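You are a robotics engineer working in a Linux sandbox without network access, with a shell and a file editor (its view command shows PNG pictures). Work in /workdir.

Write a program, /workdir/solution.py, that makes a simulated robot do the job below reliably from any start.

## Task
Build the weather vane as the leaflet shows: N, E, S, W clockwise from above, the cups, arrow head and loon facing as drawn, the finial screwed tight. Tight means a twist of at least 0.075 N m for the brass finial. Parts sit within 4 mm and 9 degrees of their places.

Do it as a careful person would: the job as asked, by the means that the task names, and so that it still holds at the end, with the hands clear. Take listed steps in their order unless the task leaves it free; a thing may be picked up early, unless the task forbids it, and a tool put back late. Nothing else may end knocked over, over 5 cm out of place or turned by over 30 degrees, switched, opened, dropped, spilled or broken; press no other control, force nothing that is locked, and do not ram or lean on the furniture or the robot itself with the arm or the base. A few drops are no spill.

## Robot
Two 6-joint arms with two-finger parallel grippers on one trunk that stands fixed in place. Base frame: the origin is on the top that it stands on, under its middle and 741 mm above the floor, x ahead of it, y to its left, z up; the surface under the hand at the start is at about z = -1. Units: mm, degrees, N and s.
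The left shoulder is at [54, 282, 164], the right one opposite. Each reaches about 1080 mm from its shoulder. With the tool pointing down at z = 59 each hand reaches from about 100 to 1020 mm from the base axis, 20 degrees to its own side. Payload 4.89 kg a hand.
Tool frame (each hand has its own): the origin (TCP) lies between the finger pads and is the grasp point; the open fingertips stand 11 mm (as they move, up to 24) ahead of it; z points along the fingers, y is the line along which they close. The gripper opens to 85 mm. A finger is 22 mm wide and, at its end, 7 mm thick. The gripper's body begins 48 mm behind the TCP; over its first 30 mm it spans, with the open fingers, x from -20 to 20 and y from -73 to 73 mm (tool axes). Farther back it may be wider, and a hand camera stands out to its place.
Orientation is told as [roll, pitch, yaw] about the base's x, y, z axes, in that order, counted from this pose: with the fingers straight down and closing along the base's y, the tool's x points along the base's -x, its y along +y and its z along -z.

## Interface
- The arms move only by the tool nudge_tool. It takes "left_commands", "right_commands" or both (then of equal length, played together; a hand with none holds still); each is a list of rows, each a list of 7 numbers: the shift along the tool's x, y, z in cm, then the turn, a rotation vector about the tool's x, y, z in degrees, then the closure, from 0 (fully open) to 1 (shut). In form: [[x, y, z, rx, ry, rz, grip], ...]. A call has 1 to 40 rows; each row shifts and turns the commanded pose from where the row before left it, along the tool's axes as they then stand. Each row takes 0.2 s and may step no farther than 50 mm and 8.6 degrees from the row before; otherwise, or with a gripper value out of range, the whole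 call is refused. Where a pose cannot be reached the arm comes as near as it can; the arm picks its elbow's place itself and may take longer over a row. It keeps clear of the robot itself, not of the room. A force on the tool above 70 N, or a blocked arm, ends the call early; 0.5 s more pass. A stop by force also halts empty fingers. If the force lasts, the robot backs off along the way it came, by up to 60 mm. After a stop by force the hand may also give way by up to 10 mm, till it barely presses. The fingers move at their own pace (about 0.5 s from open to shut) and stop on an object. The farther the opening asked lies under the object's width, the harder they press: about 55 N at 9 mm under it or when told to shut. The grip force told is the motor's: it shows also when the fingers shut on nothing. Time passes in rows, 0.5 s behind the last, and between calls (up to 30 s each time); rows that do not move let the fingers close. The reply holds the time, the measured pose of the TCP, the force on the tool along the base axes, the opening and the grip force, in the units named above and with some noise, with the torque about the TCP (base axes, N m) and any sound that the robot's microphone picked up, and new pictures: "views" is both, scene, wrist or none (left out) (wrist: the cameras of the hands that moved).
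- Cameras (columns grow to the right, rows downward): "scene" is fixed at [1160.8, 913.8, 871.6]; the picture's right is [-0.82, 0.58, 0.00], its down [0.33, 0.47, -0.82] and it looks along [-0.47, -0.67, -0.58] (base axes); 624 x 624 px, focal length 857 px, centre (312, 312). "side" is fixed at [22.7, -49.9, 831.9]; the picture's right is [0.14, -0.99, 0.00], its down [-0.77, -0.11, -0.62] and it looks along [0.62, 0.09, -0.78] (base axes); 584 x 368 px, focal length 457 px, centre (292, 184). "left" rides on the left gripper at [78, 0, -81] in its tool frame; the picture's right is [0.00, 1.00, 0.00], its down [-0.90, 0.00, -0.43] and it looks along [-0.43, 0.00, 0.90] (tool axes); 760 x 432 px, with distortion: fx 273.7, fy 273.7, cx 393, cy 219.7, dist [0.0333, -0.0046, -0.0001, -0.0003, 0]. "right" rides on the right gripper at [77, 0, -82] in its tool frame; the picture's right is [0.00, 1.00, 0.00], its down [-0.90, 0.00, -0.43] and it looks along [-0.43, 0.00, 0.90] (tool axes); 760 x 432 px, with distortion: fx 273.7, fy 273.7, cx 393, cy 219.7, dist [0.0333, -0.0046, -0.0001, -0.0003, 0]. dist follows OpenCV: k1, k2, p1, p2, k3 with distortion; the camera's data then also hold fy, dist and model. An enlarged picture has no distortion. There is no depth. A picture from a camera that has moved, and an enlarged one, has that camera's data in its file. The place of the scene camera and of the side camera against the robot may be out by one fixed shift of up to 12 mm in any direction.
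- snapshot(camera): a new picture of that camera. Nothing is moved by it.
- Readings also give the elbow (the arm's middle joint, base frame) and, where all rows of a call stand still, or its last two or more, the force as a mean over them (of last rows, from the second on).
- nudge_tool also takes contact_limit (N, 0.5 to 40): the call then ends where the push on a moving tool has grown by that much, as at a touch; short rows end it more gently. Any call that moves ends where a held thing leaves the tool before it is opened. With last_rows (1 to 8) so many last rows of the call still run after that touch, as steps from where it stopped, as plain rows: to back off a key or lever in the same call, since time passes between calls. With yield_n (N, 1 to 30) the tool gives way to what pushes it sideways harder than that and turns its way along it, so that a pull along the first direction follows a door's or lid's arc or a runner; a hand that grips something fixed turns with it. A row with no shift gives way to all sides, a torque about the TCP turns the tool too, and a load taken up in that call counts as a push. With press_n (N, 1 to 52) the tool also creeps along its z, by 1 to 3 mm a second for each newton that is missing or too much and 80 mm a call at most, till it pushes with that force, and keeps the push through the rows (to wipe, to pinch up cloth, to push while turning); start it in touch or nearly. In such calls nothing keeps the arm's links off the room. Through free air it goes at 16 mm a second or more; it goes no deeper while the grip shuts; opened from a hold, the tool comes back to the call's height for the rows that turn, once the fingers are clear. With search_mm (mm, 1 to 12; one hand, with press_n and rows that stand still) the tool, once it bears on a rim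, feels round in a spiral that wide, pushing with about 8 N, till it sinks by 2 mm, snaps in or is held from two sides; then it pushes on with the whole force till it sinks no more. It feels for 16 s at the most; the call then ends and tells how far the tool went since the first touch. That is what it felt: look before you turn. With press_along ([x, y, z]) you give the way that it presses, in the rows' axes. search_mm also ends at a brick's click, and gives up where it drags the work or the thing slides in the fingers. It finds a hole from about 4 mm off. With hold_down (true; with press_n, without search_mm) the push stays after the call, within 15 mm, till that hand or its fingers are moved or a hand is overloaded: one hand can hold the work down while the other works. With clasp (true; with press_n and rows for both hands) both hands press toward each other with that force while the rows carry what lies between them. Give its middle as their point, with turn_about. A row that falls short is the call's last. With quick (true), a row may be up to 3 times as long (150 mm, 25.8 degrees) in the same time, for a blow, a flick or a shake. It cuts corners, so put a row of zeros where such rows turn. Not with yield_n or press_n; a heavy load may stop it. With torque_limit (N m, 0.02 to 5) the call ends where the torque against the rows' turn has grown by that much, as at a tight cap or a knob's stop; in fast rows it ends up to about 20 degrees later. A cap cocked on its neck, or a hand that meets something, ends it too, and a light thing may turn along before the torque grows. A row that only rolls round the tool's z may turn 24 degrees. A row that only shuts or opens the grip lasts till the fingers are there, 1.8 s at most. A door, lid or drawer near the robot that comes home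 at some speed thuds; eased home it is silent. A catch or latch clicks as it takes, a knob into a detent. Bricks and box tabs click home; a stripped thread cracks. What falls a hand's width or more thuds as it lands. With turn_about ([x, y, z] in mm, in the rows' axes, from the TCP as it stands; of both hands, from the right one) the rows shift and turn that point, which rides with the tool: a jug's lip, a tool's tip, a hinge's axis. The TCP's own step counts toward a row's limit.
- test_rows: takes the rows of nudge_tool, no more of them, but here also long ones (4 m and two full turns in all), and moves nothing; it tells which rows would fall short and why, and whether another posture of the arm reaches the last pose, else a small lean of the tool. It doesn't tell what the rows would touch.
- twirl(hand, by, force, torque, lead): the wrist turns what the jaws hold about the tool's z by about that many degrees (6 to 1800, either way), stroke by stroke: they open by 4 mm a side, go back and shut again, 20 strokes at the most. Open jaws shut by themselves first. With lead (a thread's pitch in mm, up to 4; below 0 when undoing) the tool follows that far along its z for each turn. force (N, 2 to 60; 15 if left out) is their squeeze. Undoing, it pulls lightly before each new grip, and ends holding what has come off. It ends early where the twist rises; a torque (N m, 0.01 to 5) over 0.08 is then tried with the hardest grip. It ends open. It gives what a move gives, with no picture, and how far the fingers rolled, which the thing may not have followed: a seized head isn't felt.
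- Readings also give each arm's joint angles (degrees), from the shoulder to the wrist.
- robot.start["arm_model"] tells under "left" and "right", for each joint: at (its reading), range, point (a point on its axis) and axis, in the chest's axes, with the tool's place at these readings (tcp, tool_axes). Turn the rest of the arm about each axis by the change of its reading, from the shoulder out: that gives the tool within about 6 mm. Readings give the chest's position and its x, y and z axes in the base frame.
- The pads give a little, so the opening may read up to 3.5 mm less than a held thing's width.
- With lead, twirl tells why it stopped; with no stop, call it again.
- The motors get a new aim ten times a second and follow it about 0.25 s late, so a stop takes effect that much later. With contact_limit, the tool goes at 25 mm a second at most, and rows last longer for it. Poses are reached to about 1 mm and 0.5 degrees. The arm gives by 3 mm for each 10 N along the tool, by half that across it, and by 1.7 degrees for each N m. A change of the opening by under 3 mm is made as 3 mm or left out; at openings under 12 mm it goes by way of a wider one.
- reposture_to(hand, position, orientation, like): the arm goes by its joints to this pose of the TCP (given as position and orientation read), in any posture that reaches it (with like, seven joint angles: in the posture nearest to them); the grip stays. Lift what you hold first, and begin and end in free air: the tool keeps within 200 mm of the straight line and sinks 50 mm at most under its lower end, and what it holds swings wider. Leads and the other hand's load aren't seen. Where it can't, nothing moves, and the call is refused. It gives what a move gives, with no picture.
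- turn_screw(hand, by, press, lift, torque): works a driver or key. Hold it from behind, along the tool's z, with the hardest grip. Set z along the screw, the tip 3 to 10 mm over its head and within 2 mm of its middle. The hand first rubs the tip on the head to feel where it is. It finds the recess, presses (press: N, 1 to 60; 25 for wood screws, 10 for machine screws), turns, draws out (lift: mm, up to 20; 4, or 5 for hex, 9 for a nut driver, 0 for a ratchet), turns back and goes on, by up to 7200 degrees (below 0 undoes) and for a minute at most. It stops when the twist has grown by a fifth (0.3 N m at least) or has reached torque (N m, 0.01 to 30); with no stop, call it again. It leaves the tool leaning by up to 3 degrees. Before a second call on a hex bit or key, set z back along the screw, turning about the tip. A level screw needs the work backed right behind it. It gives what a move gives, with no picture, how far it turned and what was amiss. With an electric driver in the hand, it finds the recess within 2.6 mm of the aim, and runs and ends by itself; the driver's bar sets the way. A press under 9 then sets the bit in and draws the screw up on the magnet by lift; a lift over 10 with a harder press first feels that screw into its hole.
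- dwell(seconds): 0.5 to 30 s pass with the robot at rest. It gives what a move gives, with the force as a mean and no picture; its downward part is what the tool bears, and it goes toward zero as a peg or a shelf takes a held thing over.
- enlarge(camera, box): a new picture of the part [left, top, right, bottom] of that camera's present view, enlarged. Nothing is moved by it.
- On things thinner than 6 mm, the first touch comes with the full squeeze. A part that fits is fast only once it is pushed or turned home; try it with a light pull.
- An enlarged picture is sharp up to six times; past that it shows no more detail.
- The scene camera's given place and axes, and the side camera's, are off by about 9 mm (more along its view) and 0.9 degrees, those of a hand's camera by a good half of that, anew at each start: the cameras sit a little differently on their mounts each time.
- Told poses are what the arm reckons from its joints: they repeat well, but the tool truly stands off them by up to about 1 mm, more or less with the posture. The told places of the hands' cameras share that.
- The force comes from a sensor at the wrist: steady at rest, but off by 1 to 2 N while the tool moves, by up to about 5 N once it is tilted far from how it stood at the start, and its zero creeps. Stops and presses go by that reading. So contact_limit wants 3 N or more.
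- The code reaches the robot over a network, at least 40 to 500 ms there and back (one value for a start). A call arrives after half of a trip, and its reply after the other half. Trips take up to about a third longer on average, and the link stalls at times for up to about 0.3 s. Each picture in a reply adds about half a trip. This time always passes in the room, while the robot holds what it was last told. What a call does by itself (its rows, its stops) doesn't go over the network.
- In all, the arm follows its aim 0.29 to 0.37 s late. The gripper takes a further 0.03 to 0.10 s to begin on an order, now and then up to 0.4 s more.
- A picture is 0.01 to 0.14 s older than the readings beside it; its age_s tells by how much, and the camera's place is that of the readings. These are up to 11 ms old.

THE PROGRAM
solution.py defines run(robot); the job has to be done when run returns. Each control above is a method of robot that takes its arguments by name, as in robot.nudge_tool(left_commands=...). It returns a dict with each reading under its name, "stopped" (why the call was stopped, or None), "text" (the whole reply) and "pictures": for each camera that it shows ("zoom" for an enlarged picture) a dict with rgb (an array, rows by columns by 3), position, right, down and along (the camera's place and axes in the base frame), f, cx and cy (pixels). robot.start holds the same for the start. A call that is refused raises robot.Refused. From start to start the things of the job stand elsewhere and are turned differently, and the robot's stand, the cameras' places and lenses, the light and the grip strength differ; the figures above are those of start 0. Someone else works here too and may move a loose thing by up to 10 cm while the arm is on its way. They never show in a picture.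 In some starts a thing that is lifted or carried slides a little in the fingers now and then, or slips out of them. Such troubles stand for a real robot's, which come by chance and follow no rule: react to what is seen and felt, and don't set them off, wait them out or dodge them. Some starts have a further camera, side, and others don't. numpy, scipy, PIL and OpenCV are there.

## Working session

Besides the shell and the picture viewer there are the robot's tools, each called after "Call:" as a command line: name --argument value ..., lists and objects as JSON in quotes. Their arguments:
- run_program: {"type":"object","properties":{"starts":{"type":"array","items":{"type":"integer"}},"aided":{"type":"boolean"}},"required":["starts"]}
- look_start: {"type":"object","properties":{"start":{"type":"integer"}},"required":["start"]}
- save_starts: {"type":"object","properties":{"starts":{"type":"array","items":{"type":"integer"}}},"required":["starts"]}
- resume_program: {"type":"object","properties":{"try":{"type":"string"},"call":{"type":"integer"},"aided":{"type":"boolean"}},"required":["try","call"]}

Start 0 reads:
time_s: 0.0
left_position: [563.0, 264.9, 307.8]
left_orientation: [-0.1, -0.1, 0.0]
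left_ft_force: [0.0, 0.0, 0.0]
left_torque: [0.0, 0.0, 0.0]
left_finger_gap: 85.0
left_grasp_force: 0.3
left_joint angles: [2.3, 2.5, 0.0, 93.2, 95.8, 89.9, 2.4]
left_elbow: [78.1, 412.1, 589.2]
right_position: [608.6, -227.0, 288.2]
right_orientation: [0.1, 0.0, 0.2]
right_ft_force: [0.0, 0.0, 0.0]
right_torque: [0.0, 0.0, 0.0]
right_finger_gap: 85.0
right_grasp_force: 0.0
right_joint angles: [6.1, 10.5, 0.0, 87.0, 97.5, 89.9, 5.8]
right_elbow: [135.8, -405.0, 582.0]
chest position: [-0.2, -0.1, 164.1]
chest axes: [[1.0, 0.0, 0.0], [0.0, 1.0, 0.0], [0.0, 0.0, 1.0]]
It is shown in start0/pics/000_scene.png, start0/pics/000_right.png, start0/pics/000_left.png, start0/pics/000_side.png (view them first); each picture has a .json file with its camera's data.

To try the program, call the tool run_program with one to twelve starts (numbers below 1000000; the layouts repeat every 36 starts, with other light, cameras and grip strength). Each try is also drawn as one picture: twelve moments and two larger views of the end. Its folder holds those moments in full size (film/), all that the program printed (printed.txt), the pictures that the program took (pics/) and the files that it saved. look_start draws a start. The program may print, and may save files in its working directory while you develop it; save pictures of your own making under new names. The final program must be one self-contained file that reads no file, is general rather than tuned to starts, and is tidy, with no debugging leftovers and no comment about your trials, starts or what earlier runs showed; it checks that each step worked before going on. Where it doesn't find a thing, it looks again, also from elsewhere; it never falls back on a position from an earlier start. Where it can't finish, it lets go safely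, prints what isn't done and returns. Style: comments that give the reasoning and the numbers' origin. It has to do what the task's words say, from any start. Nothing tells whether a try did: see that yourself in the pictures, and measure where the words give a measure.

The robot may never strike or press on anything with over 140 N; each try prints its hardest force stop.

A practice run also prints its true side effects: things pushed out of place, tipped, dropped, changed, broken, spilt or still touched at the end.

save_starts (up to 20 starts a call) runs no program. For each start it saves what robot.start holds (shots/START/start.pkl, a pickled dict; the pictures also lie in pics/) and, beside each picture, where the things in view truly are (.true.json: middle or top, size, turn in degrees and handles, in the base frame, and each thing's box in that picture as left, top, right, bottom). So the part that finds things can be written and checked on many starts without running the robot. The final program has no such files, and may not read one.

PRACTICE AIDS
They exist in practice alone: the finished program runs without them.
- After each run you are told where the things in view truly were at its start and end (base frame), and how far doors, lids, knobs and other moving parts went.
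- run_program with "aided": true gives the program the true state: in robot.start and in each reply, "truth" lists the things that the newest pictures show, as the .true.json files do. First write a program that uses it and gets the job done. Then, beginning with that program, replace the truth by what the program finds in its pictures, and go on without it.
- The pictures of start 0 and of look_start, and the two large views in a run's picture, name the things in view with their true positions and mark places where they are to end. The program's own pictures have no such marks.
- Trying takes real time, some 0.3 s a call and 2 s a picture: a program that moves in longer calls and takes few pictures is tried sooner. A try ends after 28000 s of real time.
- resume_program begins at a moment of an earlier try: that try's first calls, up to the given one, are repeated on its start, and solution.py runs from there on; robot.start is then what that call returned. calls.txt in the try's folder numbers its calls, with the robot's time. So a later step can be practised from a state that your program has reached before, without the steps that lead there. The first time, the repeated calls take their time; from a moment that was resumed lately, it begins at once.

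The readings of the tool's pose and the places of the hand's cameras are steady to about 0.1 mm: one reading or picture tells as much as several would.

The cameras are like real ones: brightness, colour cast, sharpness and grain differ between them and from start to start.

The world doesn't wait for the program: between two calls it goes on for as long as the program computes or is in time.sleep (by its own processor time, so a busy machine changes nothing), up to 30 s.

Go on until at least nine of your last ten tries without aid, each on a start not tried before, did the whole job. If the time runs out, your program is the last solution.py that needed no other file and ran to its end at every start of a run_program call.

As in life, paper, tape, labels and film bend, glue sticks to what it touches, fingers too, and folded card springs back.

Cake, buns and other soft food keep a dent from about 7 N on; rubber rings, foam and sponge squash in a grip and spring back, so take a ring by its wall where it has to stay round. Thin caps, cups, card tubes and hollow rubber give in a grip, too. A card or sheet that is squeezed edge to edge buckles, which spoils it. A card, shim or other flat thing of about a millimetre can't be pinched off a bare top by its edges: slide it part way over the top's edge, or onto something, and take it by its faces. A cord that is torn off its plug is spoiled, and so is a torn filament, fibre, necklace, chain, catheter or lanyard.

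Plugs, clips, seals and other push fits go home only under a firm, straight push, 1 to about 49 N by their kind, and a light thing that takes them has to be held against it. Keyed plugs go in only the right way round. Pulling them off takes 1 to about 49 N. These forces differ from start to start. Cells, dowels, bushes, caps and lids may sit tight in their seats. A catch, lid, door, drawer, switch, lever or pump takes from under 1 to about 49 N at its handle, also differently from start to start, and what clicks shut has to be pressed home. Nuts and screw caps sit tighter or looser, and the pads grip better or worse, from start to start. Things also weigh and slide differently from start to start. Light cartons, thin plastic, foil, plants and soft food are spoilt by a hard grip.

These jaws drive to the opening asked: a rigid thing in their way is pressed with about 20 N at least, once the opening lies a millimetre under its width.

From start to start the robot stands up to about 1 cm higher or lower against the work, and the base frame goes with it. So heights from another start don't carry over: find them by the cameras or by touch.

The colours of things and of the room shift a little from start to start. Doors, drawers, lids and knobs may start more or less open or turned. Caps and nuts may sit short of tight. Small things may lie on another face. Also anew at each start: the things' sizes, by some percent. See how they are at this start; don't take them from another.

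```bash
cd /workdir; ls -laR . | head -60; cat start0/pics/*.json; nproc; free -g; python3 -c "import cv2, numpy, scipy; print(cv2.__version__, numpy.__version__, scipy.__version__)"; pip list 2>/dev/null
```

```text
.:
total 16
drwxr-xr-x  4 agent agent 4096 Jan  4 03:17 .
drwxr-xr-x 22 root  root  4096 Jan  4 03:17 ..
drwxr-xr-x  2 agent agent 4096 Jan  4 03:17 pics
drwxr-xr-x  3 agent agent 4096 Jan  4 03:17 start0

./pics:
total 8
drwxr-xr-x 2 agent agent 4096 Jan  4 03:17 .
drwxr-xr-x 4 agent agent 4096 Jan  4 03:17 ..

./start0:
total 12
drwxr-xr-x 3 agent agent 4096 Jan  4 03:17 .
drwxr-xr-x 4 agent agent 4096 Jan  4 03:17 ..
drwxr-xr-x 2 agent agent 4096 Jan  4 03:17 pics

./start0/pics:
total 1880
drwxr-xr-x 2 agent agent   4096 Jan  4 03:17 .
drwxr-xr-x 3 agent agent   4096 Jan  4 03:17 ..
-rw-r--r-- 1 agent agent    274 Jan  1  1970 000_left.json
-rw-r--r-- 1 agent agent 435328 Jan  1  1970 000_left.png
-rw-r--r-- 1 agent agent    273 Jan  1  1970 000_right.json
-rw-r--r-- 1 agent agent 424800 Jan  1  1970 000_right.png
-rw-r--r-- 1 agent agent    195 Jan  1  1970 000_scene.json
-rw-r--r-- 1 agent agent 687838 Jan  1  1970 000_scene.png
-rw-r--r-- 1 agent agent    194 Jan  1  1970 000_side.json
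-rw-r--r-- 1 agent agent 345666 Jan  1  1970 000_side.png
{"position": [484.7, 265.8, 389.3], "right": [0.0016, 1.0, -0.0004], "down": [0.9022, -0.0012, 0.4313], "along": [0.4313, -0.0011, -0.9022], "f": 273.7, "cx": 393.0, "cy": 219.7, "fy": 273.7, "dist": [0.0333, -0.0046, -0.0001, -0.0003, 0], "model": "radial", "age_s": 0.054}{"position": [533.3, -227.2, 369.9], "right": [-0.0019, 1.0, 0.0026], "down": [0.9031, 0.0007, 0.4295], "along": [0.4295, 0.0031, -0.9031], "f": 273.7, "cx": 393.0, "cy": 219.7, "fy": 273.7, "dist": [0.0333, -0.0046, -0.0001, -0.0003, 0], "model": "radial", "age_s": 0.045}{"position": [1160.8, 913.8, 871.6], "right": [-0.8168, 0.577, 0.0], "down": [0.3338, 0.4725, -0.8157], "along": [-0.4706, -0.6662, -0.5785], "f": 857.2, "cx": 312.0, "cy": 312.0, "age_s": 0.081}{"position": [22.7, -49.9, 831.9], "right": [0.1419, -0.9899, 0.0], "down": [-0.7735, -0.1109, -0.6241], "along": [0.6178, 0.0886, -0.7814], "f": 457.2, "cx": 292.0, "cy": 184.0, "age_s": 0.097}2
               total        used        free      shared  buff/cache   available
Mem:               3           0           3           0           0           3
Swap:              0           0           0
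4.12.0 2.3.5 1.16.1
```

View /workdir/start0/pics/000_scene.png

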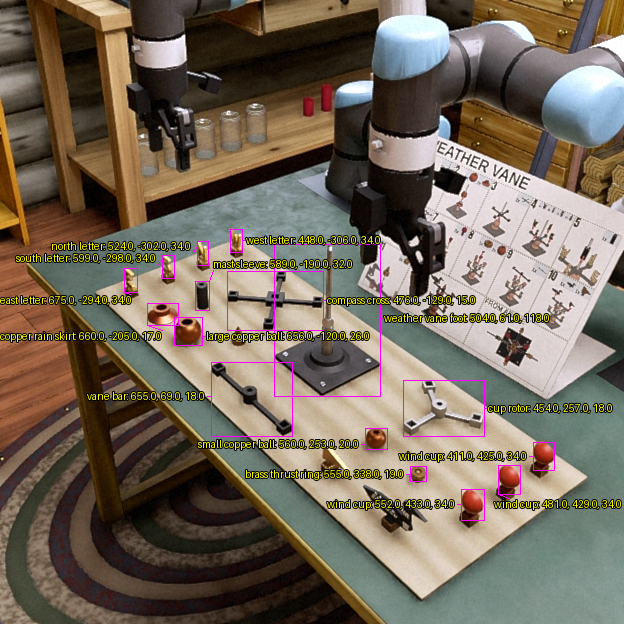

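View /workdir/start0/pics/000_right.png

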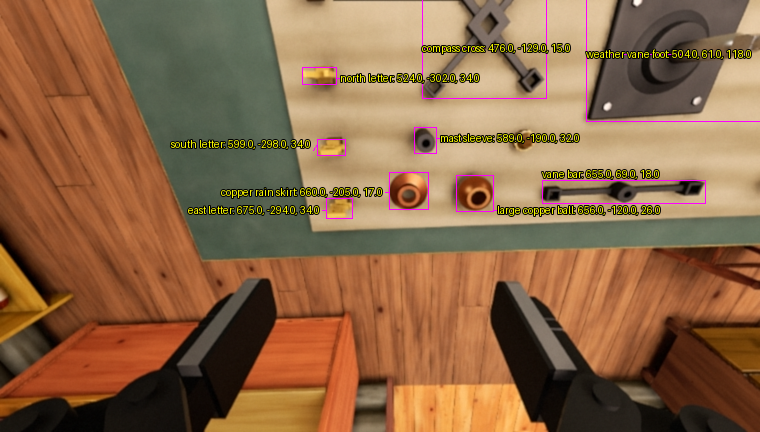

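View /workdir/start0/pics/000_left.png

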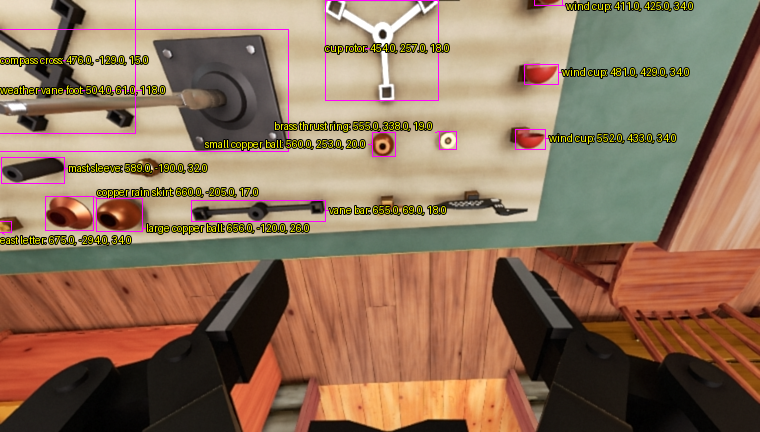

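View /workdir/start0/pics/000_side.png

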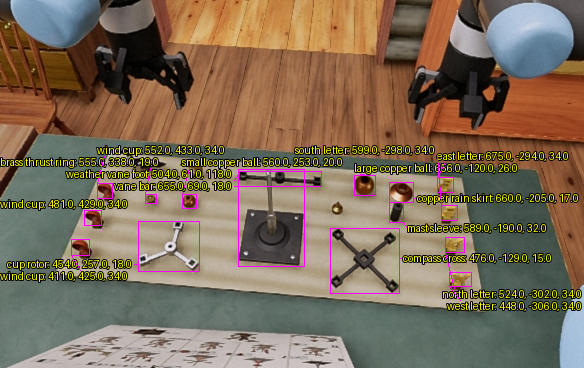

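Call:
save_starts --starts '[0,1,2,3,4,5,6,7,8,9,10,11,12,13,14,15,16,17,18,19]'

```text
shots/0: start.pkl, pics/000_scene.true.json, pics/000_right.true.json, pics/000_left.true.json, pics/000_side.true.json
shots/1: start.pkl, pics/000_scene.true.json, pics/000_right.true.json, pics/000_left.true.json, pics/000_side.true.json
shots/2: start.pkl, pics/000_scene.true.json, pics/000_right.true.json, pics/000_left.true.json, pics/000_side.true.json
shots/3: start.pkl, pics/000_scene.true.json, pics/000_right.true.json, pics/000_left.true.json, pics/000_side.true.json
shots/4: start.pkl, pics/000_scene.true.json, pics/000_right.true.json, pics/000_left.true.json, pics/000_side.true.json
shots/5: start.pkl, pics/000_scene.true.json, pics/000_right.true.json, pics/000_left.true.json, pics/000_side.true.json
shots/6: start.pkl, pics/000_scene.true.json, pics/000_right.true.json, pics/000_left.true.json, pics/000_side.true.json
shots/7: start.pkl, pics/000_scene.true.json, pics/000_right.true.json, pics/000_left.true.json, pics/000_side.true.json
shots/8: start.pkl, pics/000_scene.true.json, pics/000_right.true.json, pics/000_left.true.json, pics/000_side.true.json
shots/9: start.pkl, pics/000_scene.true.json, pics/000_right.true.json, pics/000_left.true.json, pics/000_side.true.json
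shots/10: start.pkl, pics/000_scene.true.json, pics/000_right.true.json, pics/000_left.true.json, pics/000_side.true.json
shots/11: start.pkl, pics/000_scene.true.json, pics/000_right.true.json, pics/000_left.true.json, pics/000_side.true.json
shots/12: start.pkl, pics/000_scene.true.json, pics/000_right.true.json, pics/000_left.true.json, pics/000_side.true.json
shots/13: start.pkl, pics/000_scene.true.json, pics/000_right.true.json, pics/000_left.true.json, pics/000_side.true.json
shots/14: start.pkl, pics/000_scene.true.json, pics/000_right.true.json, pics/000_left.true.json, pics/000_side.true.json
shots/15: start.pkl, pics/000_scene.true.json, pics/000_right.true.json, pics/000_left.true.json, pics/000_side.true.json
shots/16: start.pkl, pics/000_scene.true.json, pics/000_right.true.json, pics/000_left.true.json, pics/000_side.true.json
shots/17: start.pkl, pics/000_scene.true.json, pics/000_right.true.json, pics/000_left.true.json, pics/000_side.true.json
shots/18: start.pkl, pics/000_scene.true.json, pics/000_right.true.json, pics/000_left.true.json, pics/000_side.true.json
shots/19: start.pkl, pics/000_scene.true.json, pics/000_right.true.json, pics/000_left.true.json, pics/000_side.true.json
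```

```bash
cd /workdir; ls shots/0 shots/0/pics; python3 -c "
import json,pickle
for c in ['scene','left','right','side']:
    d=json.load(open(f'shots/0/pics/000_{c}.true.json'))
    print(c, type(d))
    if c=='scene': print(json.dumps(d)[:6000])
s=pickle.load(open('shots/0/start.pkl','rb'))
for k,v in s.items():
    if k!='pictures': print(k, v)
for k,v in s['pictures'].items():
    print(k,{a:(b if a!='rgb' else b.shape) for a,b in v.items()})
"
```

```text
shots/0:
pics
start.pkl

shots/0/pics:
000_left.json
000_left.png
000_left.true.json
000_right.json
000_right.png
000_right.true.json
000_scene.json
000_scene.png
000_scene.true.json
000_side.json
000_side.png
000_side.true.json
scene <class 'dict'>
{"time_s": 0.0, "things": [{"name": "weather vane foot", "centre": [504.0, 61.0, 118.0], "size": [123.0, 123.0, 220.0], "yaw": 93.0, "tilt": 0, "foot_top_z": [8.0, 228.0], "box": [274, 244, 380, 396]}, {"name": "copper rain skirt", "centre": [660.0, -205.0, 17.0], "size": [53.0, 53.0, 19.0], "yaw": 93.0, "tilt": 0, "foot_top_z": [8.0, 27.0], "box": [147, 303, 178, 325]}, {"name": "large copper ball", "centre": [656.0, -120.0, 26.0], "size": [45.0, 45.0, 36.0], "yaw": 93.0, "tilt": 0, "foot_top_z": [8.0, 44.0], "box": [174, 317, 202, 345]}, {"name": "compass cross", "centre": [476.0, -129.0, 15.0], "size": [168.0, 168.0, 13.0], "yaw": 138.0, "tilt": 0, "foot_top_z": [8.0, 21.0], "box": [227, 271, 323, 330]}, {"name": "mast sleeve", "centre": [589.0, -190.0, 32.0], "size": [21.0, 21.0, 47.0], "yaw": 93.0, "tilt": 0, "foot_top_z": [8.0, 55.0], "box": [195, 281, 209, 310]}, {"name": "cup rotor", "centre": [454.0, 257.0, 18.0], "size": [121.0, 105.0, 21.0], "yaw": 93.0, "tilt": 0, "foot_top_z": [8.0, 29.0], "box": [403, 380, 484, 436]}, {"name": "small copper ball", "centre":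 [560.0, 253.0, 20.0], "size": [30.0, 30.0, 25.0], "yaw": 93.0, "tilt": 0, "foot_top_z": [8.0, 32.0], "box": [365, 428, 387, 449]}, {"name": "brass thrust ring", "centre": [555.0, 338.0, 19.0], "size": [21.0, 21.0, 8.0], "yaw": 93.0, "tilt": 0, "foot_top_z": [15.0, 23.0], "box": [410, 466, 426, 481]}, {"name": "vane bar", "centre": [655.0, 69.0, 18.0], "size": [187.0, 23.0, 21.0], "yaw": 93.0, "tilt": 0, "foot_top_z": [8.0, 29.0], "box": [211, 362, 292, 436]}, {"name": "north letter", "centre": [524.0, -302.0, 34.0], "size": [28.0, 15.0, 50.0], "yaw": 93.0, "tilt": 0, "foot_top_z": [9.0, 59.0], "box": [197, 241, 208, 265]}, {"name": "east letter", "centre": [675.0, -294.0, 34.0], "size": [28.0, 15.0, 50.0], "yaw": 93.0, "tilt": 0, "foot_top_z": [9.0, 59.0], "box": [124, 268, 137, 292]}, {"name": "south letter", "centre": [599.0, -298.0, 34.0], "size": [28.0, 15.0, 50.0], "yaw": 93.0, "tilt": 0, "foot_top_z": [9.0, 59.0], "box": [162, 255, 174, 278]}, {"name": "west letter", "centre": [448.0, -306.0, 34.0], "size": [32.0, 15.0, 50.0], "yaw": 93.0, "tilt": 0, "foot_top_z": [9.0, 59.0], "box": [230, 229, 242, 252]}, {"name": "wind cup", "centre": [411.0, 425.0, 34.0], "size": [32.0, 20.0, 50.0], "yaw": 93.0, "tilt": 0, "foot_top_z": [9.0, 59.0], "box": [533, 442, 554, 470]}, {"name": "wind cup", "centre": [481.0, 429.0, 34.0], "size": [32.0, 20.0, 50.0], "yaw": 93.0, "tilt": 0, "foot_top_z": [9.0, 59.0], "box": [498, 465, 520, 494]}, {"name": "wind cup", "centre": [552.0, 433.0, 34.0], "size": [32.0, 20.0, 50.0], "yaw": 93.0, "tilt": 0, "foot_top_z": [9.0, 59.0], "box": [461, 489, 484, 520]}]}
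left <class 'dict'>
right <class 'dict'>
side <class 'dict'>
stopped None
text time_s: 0.0
left_position: [563.0, 264.9, 307.8]
left_orientation: [-0.1, -0.1, 0.0]
left_ft_force: [0.0, 0.0, 0.0]
left_torque: [0.0, 0.0, 0.0]
left_finger_gap: 85.0
left_grasp_force: 0.3
left_joint angles: [2.3, 2.5, 0.0, 93.2, 95.8, 89.9, 2.4]
left_elbow: [78.1, 412.1, 589.2]
right_position: [608.6, -227.0, 288.2]
right_orientation: [0.1, 0.0, 0.2]
right_ft_force: [0.0, 0.0, 0.0]
right_torque: [0.0, 0.0, 0.0]
right_finger_gap: 85.0
right_grasp_force: 0.0
right_joint angles: [6.1, 10.5, 0.0, 87.0, 97.5, 89.9, 5.8]
right_elbow: [135.8, -405.0, 582.0]
chest position: [-0.2, -0.1, 164.1]
chest axes: [[1.0, 0.0, 0.0], [0.0, 1.0, 0.0], [0.0, 0.0, 1.0]]
time_s 0.0
left_position [563.0, 264.9, 307.8]
left_orientation [-0.1, -0.1, 0.0]
left_ft_force [0.0, 0.0, 0.0]
left_torque [0.0, 0.0, 0.0]
left_finger_gap 85.0
left_grasp_force 0.3
left_joint angles [2.3, 2.5, 0.0, 93.2, 95.8, 89.9, 2.4]
left_elbow [78.1, 412.1, 589.2]
right_position [608.6, -227.0, 288.2]
right_orientation [0.1, 0.0, 0.2]
right_ft_force [0.0, 0.0, 0.0]
right_torque [0.0, 0.0, 0.0]
right_finger_gap 85.0
right_grasp_force 0.0
right_joint angles [6.1, 10.5, 0.0, 87.0, 97.5, 89.9, 5.8]
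right_elbow [135.8, -405.0, 582.0]
chest position [-0.2, -0.1, 164.1]
chest axes [[1.0, 0.0, 0.0], [0.0, 1.0, 0.0], [0.0, 0.0, 1.0]]
arm_model {'left': {'at': [2.35, 2.51, 0.0, 93.17, 95.76, 89.89, 2.35], 'range': [[-170.0, 170.0], [-95.0, 112.0], [0.0, 0.0], [2.0, 164.0], [-66.0, 273.0], [-170.0, 170.0], [-175.0, 175.0]], 'point': [[60.0, 420.0, 0.0], [54.3, 282.1, 0.0], [54.3, 282.1, 0.0], [78.3, 412.2, 424.6], [468.1, 396.2, 385.8], [462.9, 269.4, 385.8], [562.9, 265.1, 285.9]], 'axis': [[0.0, 0.0, -1.0], [0.041, 0.9992, 0.0], [0.0, 0.0, 0.0], [0.041, 0.9992, 0.0], [-0.041, -0.9992, 0.0], [0.9992, -0.041, 0.0012], [-0.0011, 0.0019, 1.0]], 'slides': [False, False, False, False, False, False, False], 'tcp': [563.1, 264.8, 143.9], 'tool_axes': [[-1.0, -0.0001, -0.0011], [-0.0001, 1.0, -0.0019], [0.0011, -0.0019, -1.0]]}, 'right': {'at': [6.06, 10.52, 0.0, 87.04, 97.53, 89.93, 5.84], 'range': [[-170.0, 170.0], [-95.0, 112.0], [0.0, 0.0], [2.0, 164.0], [-66.0, 273.0], [-170.0, 170.0], [-175.0, 175.0]], 'point': [[60.0, -420.0, 0.0], [45.4, -282.8, 0.0], [45.4, -282.8, 0.0], [136.4, -404.9, 417.9], [522.8, -363.9, 366.4], [509.4, -237.6, 366.4], [608.8, -226.9, 266.3]], 'axis': [[0.0, 0.0, 1.0], [-0.1055, 0.9944, 0.0], [0.0, 0.0, 0.0], [-0.1055, 0.9944, 0.0], [0.1055, -0.9944, 0.0], [-0.9944, -0.1055, 0.0005], [-0.0006, 0.0011, -1.0]], 'slides': [False, False, False, False, False, False, False], 'tcp': [608.7, -226.8, 124.3], 'tool_axes': [[-1.0, -0.0038, 0.0006], [-0.0038, 1.0, 0.0011], [-0.0006, 0.0011, -1.0]]}}
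scene {'position': array([1160.8,  913.8,  871.6]), 'right': array([-0.8168,  0.577 ,  0.    ]), 'down': array([ 0.3338,  0.4725, -0.8157]), 'along': array([-0.4706, -0.6662, -0.5785]), 'f': 857.2, 'cx': 312.0, 'cy': 312.0, 'age_s': 0.081, 'rgb': (624, 624, 3)}
right {'position': array([ 533.3, -227.2,  369.9]), 'right': array([-0.0019,  1.    ,  0.0026]), 'down': array([9.031e-01, 7.000e-04, 4.295e-01]), 'along': array([ 0.4295,  0.0031, -0.9031]), 'f': 273.7, 'cx': 393.0, 'cy': 219.7, 'fy': 273.7, 'dist': array([ 0.0333, -0.0046, -0.0001, -0.0003,  0.    ]), 'model': 'radial', 'age_s': 0.045, 'rgb': (432, 760, 3)}
left {'position': array([484.7, 265.8, 389.3]), 'right': array([ 1.6e-03,  1.0e+00, -4.0e-04]), 'down': array([ 0.9022, -0.0012,  0.4313]), 'along': array([ 0.4313, -0.0011, -0.9022]), 'f': 273.7, 'cx': 393.0, 'cy': 219.7, 'fy': 273.7, 'dist': array([ 0.0333, -0.0046, -0.0001, -0.0003,  0.    ]), 'model': 'radial', 'age_s': 0.054, 'rgb': (432, 760, 3)}
side {'position': array([ 22.7, -49.9, 831.9]), 'right': array([ 0.1419, -0.9899,  0.    ]), 'down': array([-0.7735, -0.1109, -0.6241]), 'along': array([ 0.6178,  0.0886, -0.7814]), 'f': 457.2, 'cx': 292.0, 'cy': 184.0, 'age_s': 0.097, 'rgb': (368, 584, 3)}
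```

Call:
save_starts --starts '[20,21,22,23,24,25,26,27,28,29,30,31,32,33,34,35]'

```text
shots/20: start.pkl, pics/000_scene.true.json, pics/000_right.true.json, pics/000_left.true.json, pics/000_side.true.json
shots/21: start.pkl, pics/000_scene.true.json, pics/000_right.true.json, pics/000_left.true.json, pics/000_side.true.json
shots/22: start.pkl, pics/000_scene.true.json, pics/000_right.true.json, pics/000_left.true.json, pics/000_side.true.json
shots/23: start.pkl, pics/000_scene.true.json, pics/000_right.true.json, pics/000_left.true.json, pics/000_side.true.json
shots/24: start.pkl, pics/000_scene.true.json, pics/000_right.true.json, pics/000_left.true.json, pics/000_side.true.json
shots/25: start.pkl, pics/000_scene.true.json, pics/000_right.true.json, pics/000_left.true.json, pics/000_side.true.json
shots/26: start.pkl, pics/000_scene.true.json, pics/000_right.true.json, pics/000_left.true.json, pics/000_side.true.json
shots/27: start.pkl, pics/000_scene.true.json, pics/000_right.true.json, pics/000_left.true.json, pics/000_side.true.json
shots/28: start.pkl, pics/000_scene.true.json, pics/000_right.true.json, pics/000_left.true.json, pics/000_side.true.json
shots/29: start.pkl, pics/000_scene.true.json, pics/000_right.true.json, pics/000_left.true.json, pics/000_side.true.json
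shots/30: start.pkl, pics/000_scene.true.json, pics/000_right.true.json, pics/000_left.true.json, pics/000_side.true.json
shots/31: start.pkl, pics/000_scene.true.json, pics/000_right.true.json, pics/000_left.true.json, pics/000_side.true.json
shots/32: start.pkl, pics/000_scene.true.json, pics/000_right.true.json, pics/000_left.true.json, pics/000_side.true.json
shots/33: start.pkl, pics/000_scene.true.json, pics/000_right.true.json, pics/000_left.true.json, pics/000_side.true.json
shots/34: start.pkl, pics/000_scene.true.json, pics/000_right.true.json, pics/000_left.true.json, pics/000_side.true.json
shots/35: start.pkl, pics/000_scene.true.json, pics/000_right.true.json, pics/000_left.true.json, pics/000_side.true.json
```

```bash
cd /workdir; mkdir -p w; cat > w/mont.py <<'E'
import pickle, numpy as np, cv2, sys
def load(i): return pickle.load(open(f'/workdir/shots/{i}/start.pkl','rb'))
if __name__=='__main__':
    for k in range(3):
        ims=[]
        for i in range(k*12,k*12+12):
            s=load(i); im=s['pictures']['scene']['rgb'][:,:,::-1].copy()
            im=cv2.resize(im,(480,480),interpolation=cv2.INTER_AREA)
            cv2.putText(im,f"{i} {list(s['pictures'])[3:]}",(5,25),0,0.8,(0,255,255),2)
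            ims.append(im)
        M=np.vstack([np.hstack(ims[r*4:r*4+4]) for r in range(3)])
        cv2.imwrite(f'/workdir/w/mont{k}.png',M)
    for i in range(36):
        s=load(i); p=s['pictures']
        print(i,p['scene']['position'],p['scene']['f'],p['scene']['rgb'].shape,p['left']['f'],p['left']['rgb'].shape,p['right']['f'],p['side']['position'] if 'side' in p else None,s['left_position'],s['right_position'])
E
python3 w/mont.py
```

```text
0 [1160.8  913.8  871.6] 857.2 (624, 624, 3) 273.7 (432, 760, 3) 273.7 [ 22.7 -49.9 831.9] [563.0, 264.9, 307.8] [608.6, -227.0, 288.2]
1 [680.6 800.8 774.8] 615.8 (624, 624, 3) 273.7 (432, 760, 3) 273.7 [1004.9 -390.3  774.1] [504.5, 244.9, 340.0] [562.1, -227.5, 337.8]
2 [1470.7  422.4  781.3] 811.5 (624, 624, 3) 273.7 (432, 760, 3) 273.7 [129.6 142.3 914.4] [559.5, -39.1, 306.1] [498.6, -441.8, 311.0]
3 [1017.9 -362.8  801.5] 603.1 (624, 624, 3) 273.7 (432, 760, 3) 273.7 [1391.4 -742.2 1329.6] [519.1, 212.7, 271.7] [526.6, -193.6, 290.5]
4 [ 974.4 -548.4 1137.9] 857.2 (624, 624, 3) 273.7 (432, 760, 3) 273.7 [896.8 566.9 867.4] [474.2, 300.3, 285.5] [528.3, -188.6, 254.4]
5 [993.2 722.2 682.5] 590.8 (624, 624, 3) 273.7 (432, 760, 3) 273.7 [1010.5 -535.   600. ] [515.4, 221.3, 347.7] [510.8, -231.6, 349.4]
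6 [732.2 791.5 768.8] 623.5 (624, 624, 3) 273.7 (432, 760, 3) 273.7 [1154.9 -261.4  768.9] [412.2, 234.7, 313.4] [653.1, -281.4, 272.7]
7 [ 977.1  881.  1109.3] 849.3 (624, 624, 3) 273.7 (432, 760, 3) 273.7 [1053.8 -437.3  701.9] [407.4, 244.0, 288.4] [653.3, -281.8, 272.0]
8 [951.6 657.5 665. ] 638.5 (624, 624, 3) 273.7 (432, 760, 3) 273.7 [ 1422.6 -1064.8  1070.8] [549.3, 114.6, 273.9] [593.2, -251.4, 296.6]
9 [1150.2  592.9 1135.4] 854.6 (624, 624, 3) 273.7 (432, 760, 3) 273.7 [ 949.6 -708.2 1134.4] [608.1, 220.9, 291.6] [625.8, -382.4, 311.3]
10 [927.4 585.8 775.3] 639.2 (624, 624, 3) 273.7 (432, 760, 3) 273.7 [ 845.3 -819.3 1013.9] [540.5, 151.8, 328.9] [492.2, -269.1, 320.9]
11 [ 880.1 -609.7  710.1] 579.6 (624, 624, 3) 273.7 (432, 760, 3) 273.7 [1278.   757.3  919.6] [532.7, 175.1, 265.7] [505.7, -241.2, 361.4]
12 [752.6 831.5 707.2] 625.9 (624, 624, 3) 273.7 (432, 760, 3) 273.7 [ 901.9 1422.8 1143.5] [330.5, 204.0, 338.5] [652.9, -282.1, 271.8]
13 [ 956.5 -510.6  769.4] 574.0 (624, 624, 3) 273.7 (432, 760, 3) 273.7 [-68.1 -78.9 769.3] [612.5, 257.6, 280.3] [640.2, -236.4, 307.0]
14 [799.5 649.7 837.5] 611.3 (624, 624, 3) 273.7 (432, 760, 3) 273.7 [ 977.6 -293.4  837.1] [404.6, 248.7, 328.6] [521.7, -207.5, 261.6]
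15 [817.9 820.3 743.1] 618.0 (624, 624, 3) 273.7 (432, 760, 3) 273.7 [1076.6 -318.6  743. ] [478.7, 292.1, 304.4] [551.1, -106.2, 250.5]
16 [1030.8 -249.1  808.8] 611.0 (624, 624, 3) 273.7 (432, 760, 3) 273.7 [1421.  -606.5 1340.1] [491.7, 269.8, 279.6] [531.2, -178.2, 276.9]
17 [1216.9 -854.   863.7] 857.2 (624, 624, 3) 273.7 (432, 760, 3) 273.7 [1300.7 1149.4 1083.1] [611.7, 178.6, 294.7] [489.2, -356.2, 270.6]
18 [1030.   720.8 1117.3] 857.2 (624, 624, 3) 273.7 (432, 760, 3) 273.7 [1036.2 -600.7 1116.9] [549.6, 274.7, 314.1] [531.3, -180.5, 355.1]
19 [909.1 533.7 890.8] 613.9 (624, 624, 3) 273.7 (432, 760, 3) 273.7 [ 882.2 1269.2 1293.6] [489.4, 273.7, 314.4] [533.2, -174.3, 263.2]
20 [1372.3 -967.9 1271.9] 857.2 (624, 624, 3) 273.7 (432, 760, 3) 273.7 [1120.2  401.6  775.9] [617.4, 201.9, 255.9] [567.8, -291.9, 266.9]
21 [1337.6  508.1  986.8] 849.5 (624, 624, 3) 273.7 (432, 760, 3) 273.7 [109.3 212.8 874.7] [614.4, 42.9, 272.1] [629.5, -427.5, 269.0]
22 [ 934.6 -574.6  756.9] 593.0 (624, 624, 3) 273.7 (432, 760, 3) 273.7 [975.3 515.6 757.7] [549.6, 113.1, 312.4] [529.6, -333.6, 355.2]
23 [ 961.1 -554.1  717.7] 622.1 (624, 624, 3) 273.7 (432, 760, 3) 273.7 [1200.   861.8  926.9] [621.0, 231.6, 295.8] [516.6, -299.8, 304.5]
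24 [ 995.3 -312.2  846.6] 617.3 (624, 624, 3) 273.7 (432, 760, 3) 273.7 [1023.5  510.6  847.5] [506.7, 240.4, 358.0] [605.4, -237.2, 303.8]
25 [ 747.4  905.4 1147.2] 824.1 (624, 624, 3) 273.7 (432, 760, 3) 273.7 [1032.7 -196.7  882.6] [350.1, 167.9, 289.0] [653.6, -282.3, 272.6]
26 [1262.2  713.5  967.8] 857.2 (624, 624, 3) 273.7 (432, 760, 3) 273.7 [ 923.3 -647.3  748.4] [528.5, 189.2, 293.9] [618.0, -321.1, 295.5]
27 [1110.5 -632.3 1100.2] 857.2 (624, 624, 3) 273.7 (432, 760, 3) 273.7 [ 68.7  24.1 873.9] [648.8, 93.2, 278.2] [550.5, -312.4, 323.7]
28 [ 878.2  963.7 1022.5] 857.2 (624, 624, 3) 273.7 (432, 760, 3) 273.7 [1269.2 -506.9 1022. ] [417.4, 226.4, 280.1] [653.0, -282.1, 271.7]
29 [ 873.9 -387.7  864.7] 598.1 (624, 624, 3) 273.7 (432, 760, 3) 273.7 [1179.3 -946.7 1293.7] [622.7, 251.5, 291.2] [532.3, -176.1, 332.9]
30 [1327.7  581.4  951. ] 834.4 (624, 624, 3) 273.7 (432, 760, 3) 273.7 [  956.  -1351.3  1006.3] [538.6, 156.6, 357.2] [559.0, -326.9, 331.8]
31 [947.5 973.2 964.1] 857.2 (624, 624, 3) 273.7 (432, 760, 3) 273.7 [ 910.1 -558.9  743.2] [516.8, 218.2, 313.3] [513.2, -226.4, 327.1]
32 [1044.3  627.1  613.8] 602.7 (624, 624, 3) 273.7 (432, 760, 3) 273.7 [1373.  1066.4 1144.4] [577.3, 225.2, 335.6] [573.0, -319.7, 259.8]
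33 [1024.1 -493.5  767.7] 601.1 (624, 624, 3) 273.7 (432, 760, 3) 273.7 [1138.5  469.6  684.3] [550.9, 106.7, 334.3] [493.4, -266.7, 357.8]
34 [1168.9  812.4  911. ] 857.2 (624, 624, 3) 273.7 (432, 760, 3) 273.7 [ 946.2 -571.9  701.2] [569.1, 173.9, 303.2] [614.7, -342.1, 258.8]
35 [856.8 625.7 734.4] 625.7 (624, 624, 3) 273.7 (432, 760, 3) 273.7 [1098.5 -529.6  599.9] [542.5, 142.7, 257.5] [512.6, -228.0, 321.2]
```

View /workdir/w/mont0.png

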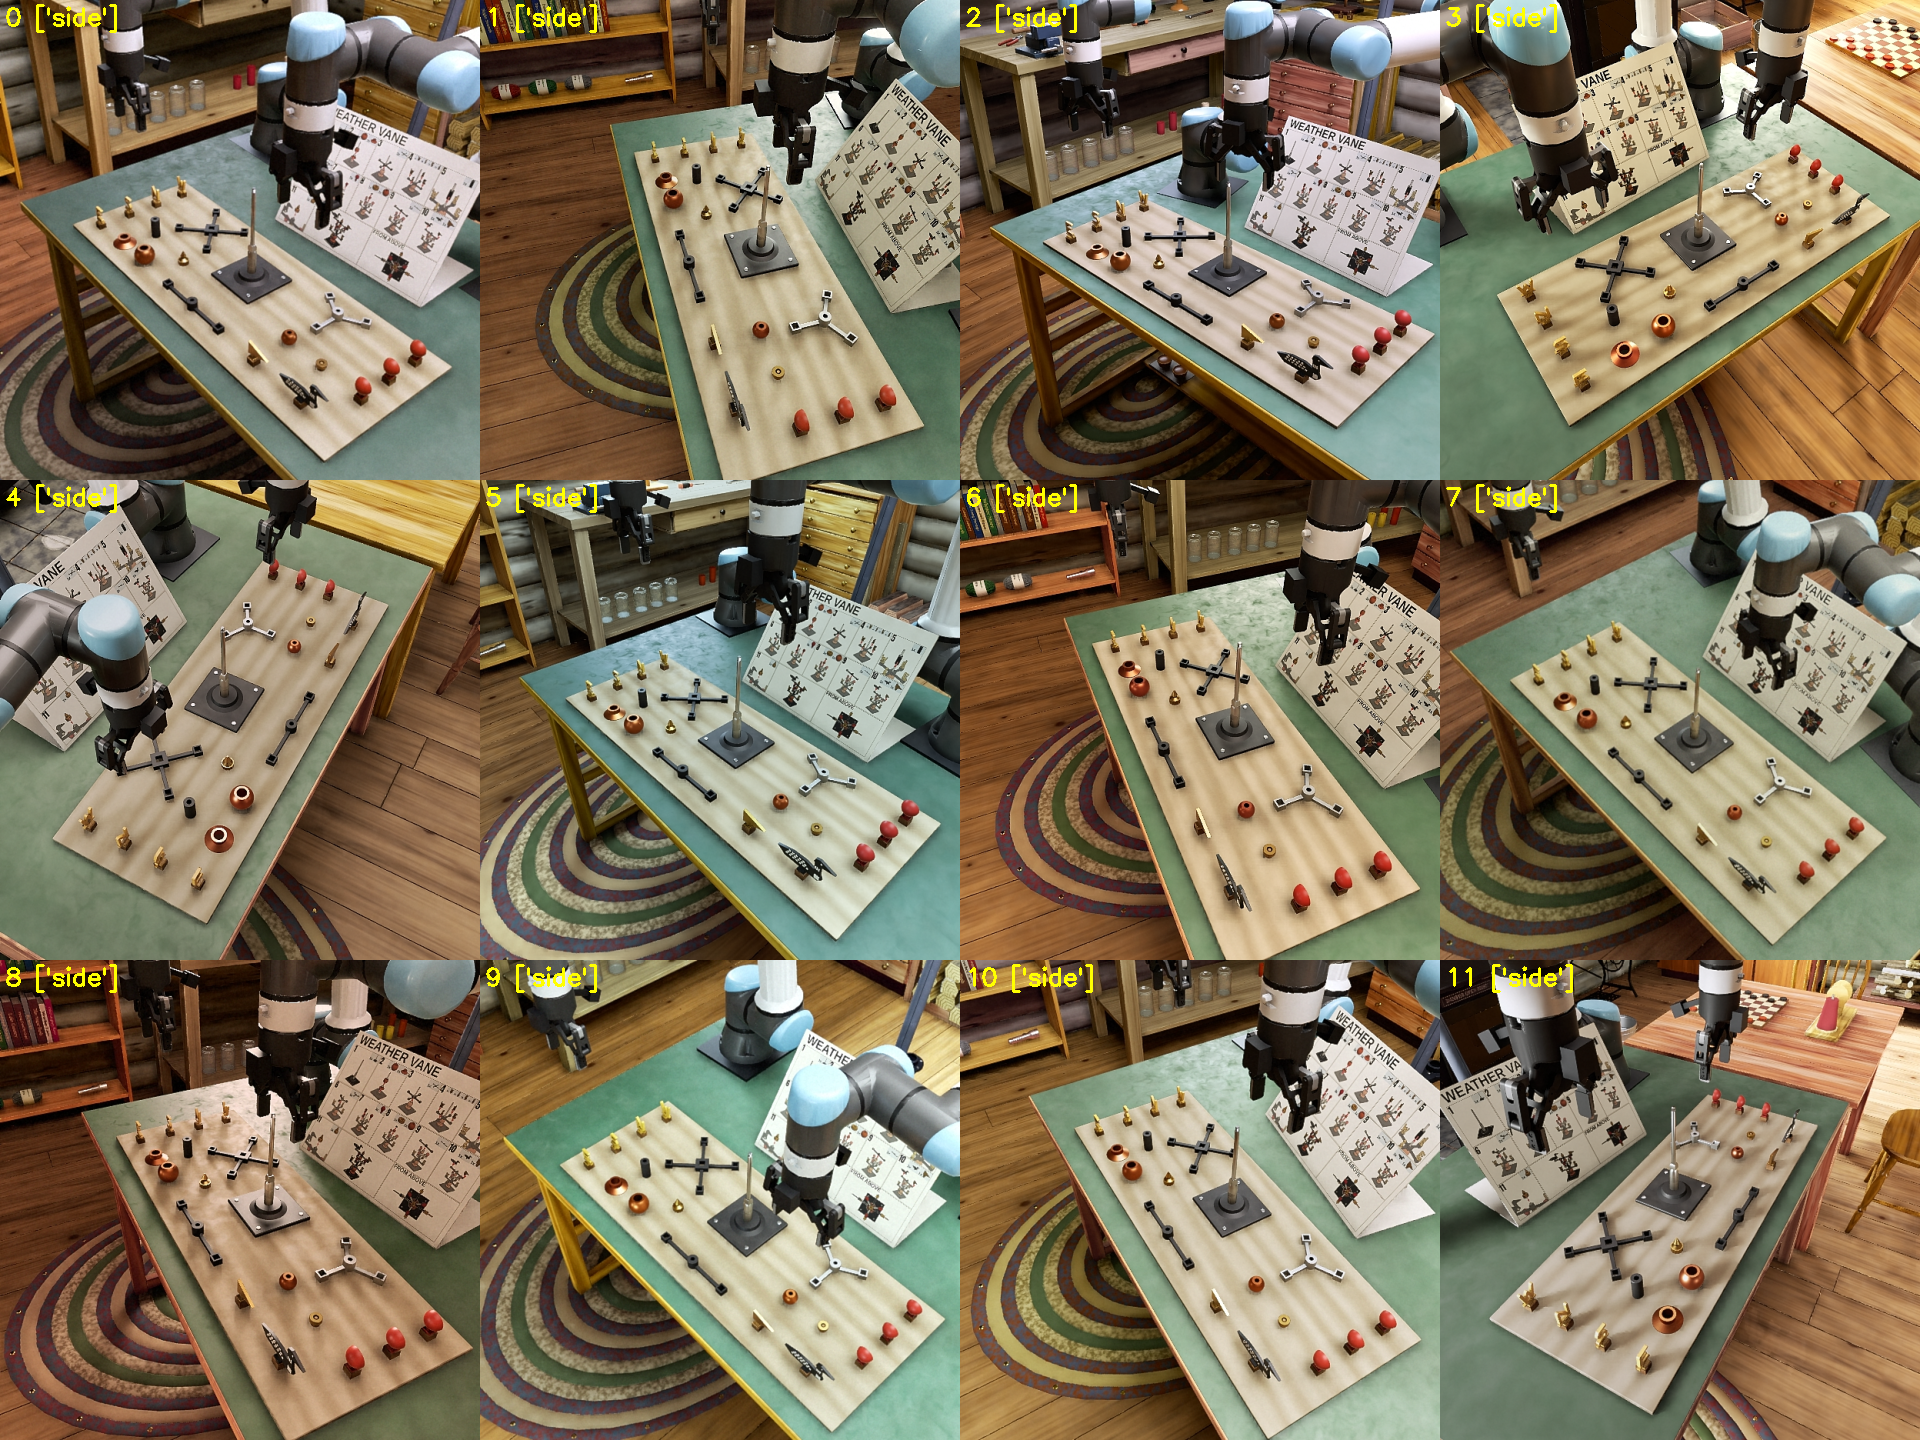

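```bash
cd /workdir; cat > w/tab.py <<'E'
import json, numpy as np, collections
def truth(i):
    T={}
    for c in ['scene','left','right','side']:
        try: d=json.load(open(f'/workdir/shots/{i}/pics/000_{c}.true.json'))
        except: continue
        for t in d['things']:
            T[(t['name'],tuple(t['centre']))]=t
    return list(T.values())
if __name__=='__main__':
    R=collections.defaultdict(list)
    for i in range(36):
        T=truth(i)
        f=[t for t in T if t['name']=='weather vane foot'][0]
        print(i,len(T),f['centre'],f['size'],f['yaw'],f['foot_top_z'], ''.join(t['name'][0] for t in sorted([t for t in T if 'letter' in t['name']],key=lambda t:t['centre'][0])))
        a=np.radians(f['yaw']-90); Rm=np.array([[np.cos(a),np.sin(a)],[-np.sin(a),np.cos(a)]])
        for t in T:
            p=Rm@(np.array(t['centre'][:2])-f['centre'][:2])
            R[t['name']].append([*p,(t['yaw']-f['yaw']+180)%360-180,*t['size'],t['foot_top_z'][0]-f['foot_top_z'][0],t['foot_top_z'][1]-f['foot_top_z'][0],t['tilt']])
    np.set_printoptions(precision=1,suppress=True,linewidth=200)
    for k,v in R.items():
        v=np.array(v); print(k,len(v)); print('  min',v.min(0)); print('  max',v.max(0))
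    print(set(k for i in range(36) for t in truth(i) for k in t))
E
python3 w/tab.py
```

```text
0 16 [504.0, 61.0, 118.0] [123.0, 123.0, 220.0] 93.0 [8.0, 228.0] wnse
1 16 [498.0, 122.0, 117.0] [129.0, 129.0, 231.0] 98.0 [1.0, 232.0] wnse
2 16 [445.0, -131.0, 120.0] [127.0, 127.0, 228.0] 76.0 [6.0, 234.0] wnse
3 16 [490.0, 79.0, 115.0] [123.0, 123.0, 220.0] 89.0 [4.0, 225.0] wnse
4 16 [474.0, 105.0, 116.0] [126.0, 126.0, 226.0] 97.0 [3.0, 230.0] wnse
5 16 [476.0, 107.0, 114.0] [126.0, 126.0, 226.0] 95.0 [1.0, 227.0] wnse
6 16 [488.0, 114.0, 125.0] [130.0, 130.0, 232.0] 98.0 [9.0, 241.0] wnse
7 16 [476.0, 139.0, 119.0] [126.0, 126.0, 225.0] 101.0 [7.0, 231.0] wnse
8 16 [497.0, 23.0, 120.0] [126.0, 126.0, 225.0] 85.0 [7.0, 233.0] wnse
9 16 [505.0, 13.0, 112.0] [126.0, 126.0, 227.0] 87.0 [-1.0, 226.0] wnse
10 16 [531.0, 50.0, 110.0] [121.0, 121.0, 217.0] 89.0 [1.0, 218.0] wnse
11 16 [506.0, 48.0, 118.0] [127.0, 127.0, 228.0] 90.0 [4.0, 232.0] wnse
12 16 [479.0, 124.0, 119.0] [127.0, 127.0, 228.0] 102.0 [5.0, 233.0] wnse
13 16 [489.0, 51.0, 120.0] [127.0, 127.0, 227.0] 86.0 [6.0, 233.0] wnse
14 16 [485.0, 112.0, 114.0] [124.0, 124.0, 221.0] 97.0 [3.0, 224.0] wnse
15 16 [455.0, 146.0, 119.0] [130.0, 130.0, 232.0] 100.0 [3.0, 235.0] wnse
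16 16 [472.0, 151.0, 117.0] [122.0, 122.0, 218.0] 99.0 [8.0, 226.0] wnse
17 16 [504.0, -15.0, 118.0] [128.0, 128.0, 229.0] 84.0 [4.0, 233.0] wnse
18 16 [502.0, 61.0, 117.0] [125.0, 125.0, 224.0] 90.0 [5.0, 229.0] wnse
19 16 [489.0, 94.0, 116.0] [123.0, 123.0, 221.0] 97.0 [6.0, 227.0] wnse
20 16 [495.0, -4.0, 119.0] [125.0, 125.0, 224.0] 84.0 [6.0, 231.0] wnse
21 16 [482.0, -44.0, 119.0] [125.0, 125.0, 223.0] 79.0 [7.0, 230.0] wnse
22 16 [494.0, -9.0, 112.0] [123.0, 123.0, 221.0] 87.0 [1.0, 222.0] wnse
23 16 [497.0, 59.0, 122.0] [129.0, 129.0, 230.0] 92.0 [7.0, 237.0] wnse
24 16 [517.0, 116.0, 116.0] [126.0, 126.0, 225.0] 97.0 [3.0, 229.0] wnse
25 16 [468.0, 139.0, 114.0] [126.0, 126.0, 225.0] 99.0 [1.0, 226.0] wnse
26 16 [511.0, -5.0, 123.0] [130.0, 130.0, 232.0] 83.0 [7.0, 240.0] wnse
27 16 [504.0, -11.0, 111.0] [122.0, 122.0, 218.0] 83.0 [2.0, 221.0] wnse
28 16 [483.0, 89.0, 116.0] [129.0, 129.0, 231.0] 94.0 [1.0, 232.0] wnse
29 16 [511.0, 85.0, 112.0] [121.0, 121.0, 217.0] 92.0 [4.0, 221.0] wnse
30 16 [485.0, 8.0, 111.0] [123.0, 123.0, 220.0] 80.0 [2.0, 221.0] wnse
31 16 [510.0, 46.0, 118.0] [126.0, 126.0, 226.0] 100.0 [5.0, 230.0] wnse
32 16 [505.0, 27.0, 113.0] [120.0, 120.0, 215.0] 86.0 [6.0, 221.0] wnse
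33 16 [511.0, -2.0, 114.0] [124.0, 124.0, 222.0] 97.0 [3.0, 225.0] wnse
34 16 [485.0, 26.0, 110.0] [121.0, 121.0, 216.0] 89.0 [2.0, 218.0] wnse
35 16 [495.0, 15.0, 109.0] [121.0, 121.0, 216.0] 98.0 [1.0, 217.0] wnse
weather vane foot 36
  min [  0.   0.   0. 120. 120. 215.   0. 215.   0.]
  max [  0.   0.   0. 130. 130. 232.   0. 233.   0.]
copper rain skirt 36
  min [ 138.8 -290.1    0.    52.    52.    18.     0.    18.     0. ]
  max [ 151.3 -266.9    0.    56.    56.    20.     0.    20.     0. ]
large copper ball 36
  min [ 139.3 -200.4    0.    44.    44.    35.     0.    35.     0. ]
  max [ 150.8 -183.7    0.    48.    48.    38.     0.    38.     0. ]
compass cross 36
  min [ -41.  -199.6   45.   165.   165.    13.     0.    13.     0. ]
  max [ -36.2 -185.    45.   178.   178.    14.     0.    14.     0. ]
mast sleeve 36
  min [  69.2 -270.1    0.    20.    20.    46.     0.    46.     0. ]
  max [  76.4 -248.7    0.    22.    22.    50.     0.    50.     0. ]
cup rotor 36
  min [-42.7 193.7   0.  119.  103.   20.    0.   20.    0. ]
  max [-37.6 209.6   0.  128.  111.   22.    0.   22.    0. ]
small copper ball 36
  min [ 63.2 185.2   0.   30.   30.   24.    0.   24.    0. ]
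  max [ 70.9 200.3   0.   32.   32.   26.    0.   26.    0. ]
brass thrust ring 36
  min [ 62.4 268.6   0.   20.   20.    7.    7.   15.    0. ]
  max [ 71.3 289.5   0.   22.   22.    8.    8.   16.    0. ]
vane bar 36
  min [148.   -1.6   0.  183.   22.   20.    0.   20.    0. ]
  max [159.7   1.4   0.  198.   24.   22.    0.   22.    0. ]
north letter 36
  min [  -3.5 -385.     0.    28.    15.    49.     1.    50.     0. ]
  max [   3.4 -355.7    0.    30.    16.    53.     2.    54.     0. ]
east letter 36
  min [ 148.4 -385.6    0.    28.    15.    49.     1.    50.     0. ]
  max [ 162.2 -354.4    0.    30.    16.    53.     2.    54.     0. ]
south letter 36
  min [  73.  -385.3    0.    28.    15.    49.     1.    50.     0. ]
  max [  82.5 -355.6    0.    30.    16.    53.     2.    54.     0. ]
west letter 36
  min [ -82.  -384.3    0.    32.    15.    49.     1.    50.     0. ]
  max [ -71.4 -355.8    0.    34.    16.    53.     2.    54.     0. ]
wind cup 108
  min [-78.9 360.5   0.   31.   19.   49.    1.   50.    0. ]
  max [ 74.5 389.6   0.   34.   21.   53.    2.   55.    0. ]
{'tilt', 'yaw', 'foot_top_z', 'size', 'box', 'centre', 'name'}
```

```bash
cd /workdir; cat > solution.py <<'E'
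import numpy as np, cv2
def run(robot):
    print([m for m in dir(robot) if not m.startswith('_')])
    r=robot.enlarge(camera='scene', box=[380,130,624,400])
    print(r['text']); print({k:(v if k!='rgb' else v.shape) for k,v in r['pictures']['zoom'].items()})
    r=robot.enlarge(camera='left', box=[330,100,430,200])
    print(r['text']); print({k:(v if k!='rgb' else v.shape) for k,v in r['pictures']['zoom'].items()})
    r=robot.enlarge(camera='left', box=[250,50,550,250])
    print(r['text']); print({k:(v if k!='rgb' else v.shape) for k,v in r['pictures']['zoom'].items()})
    r=robot.snapshot(camera='left')
    print(r['text']); print(r.keys())
    print(robot.start.get('truth'))
E
```

```text
(no output)
```

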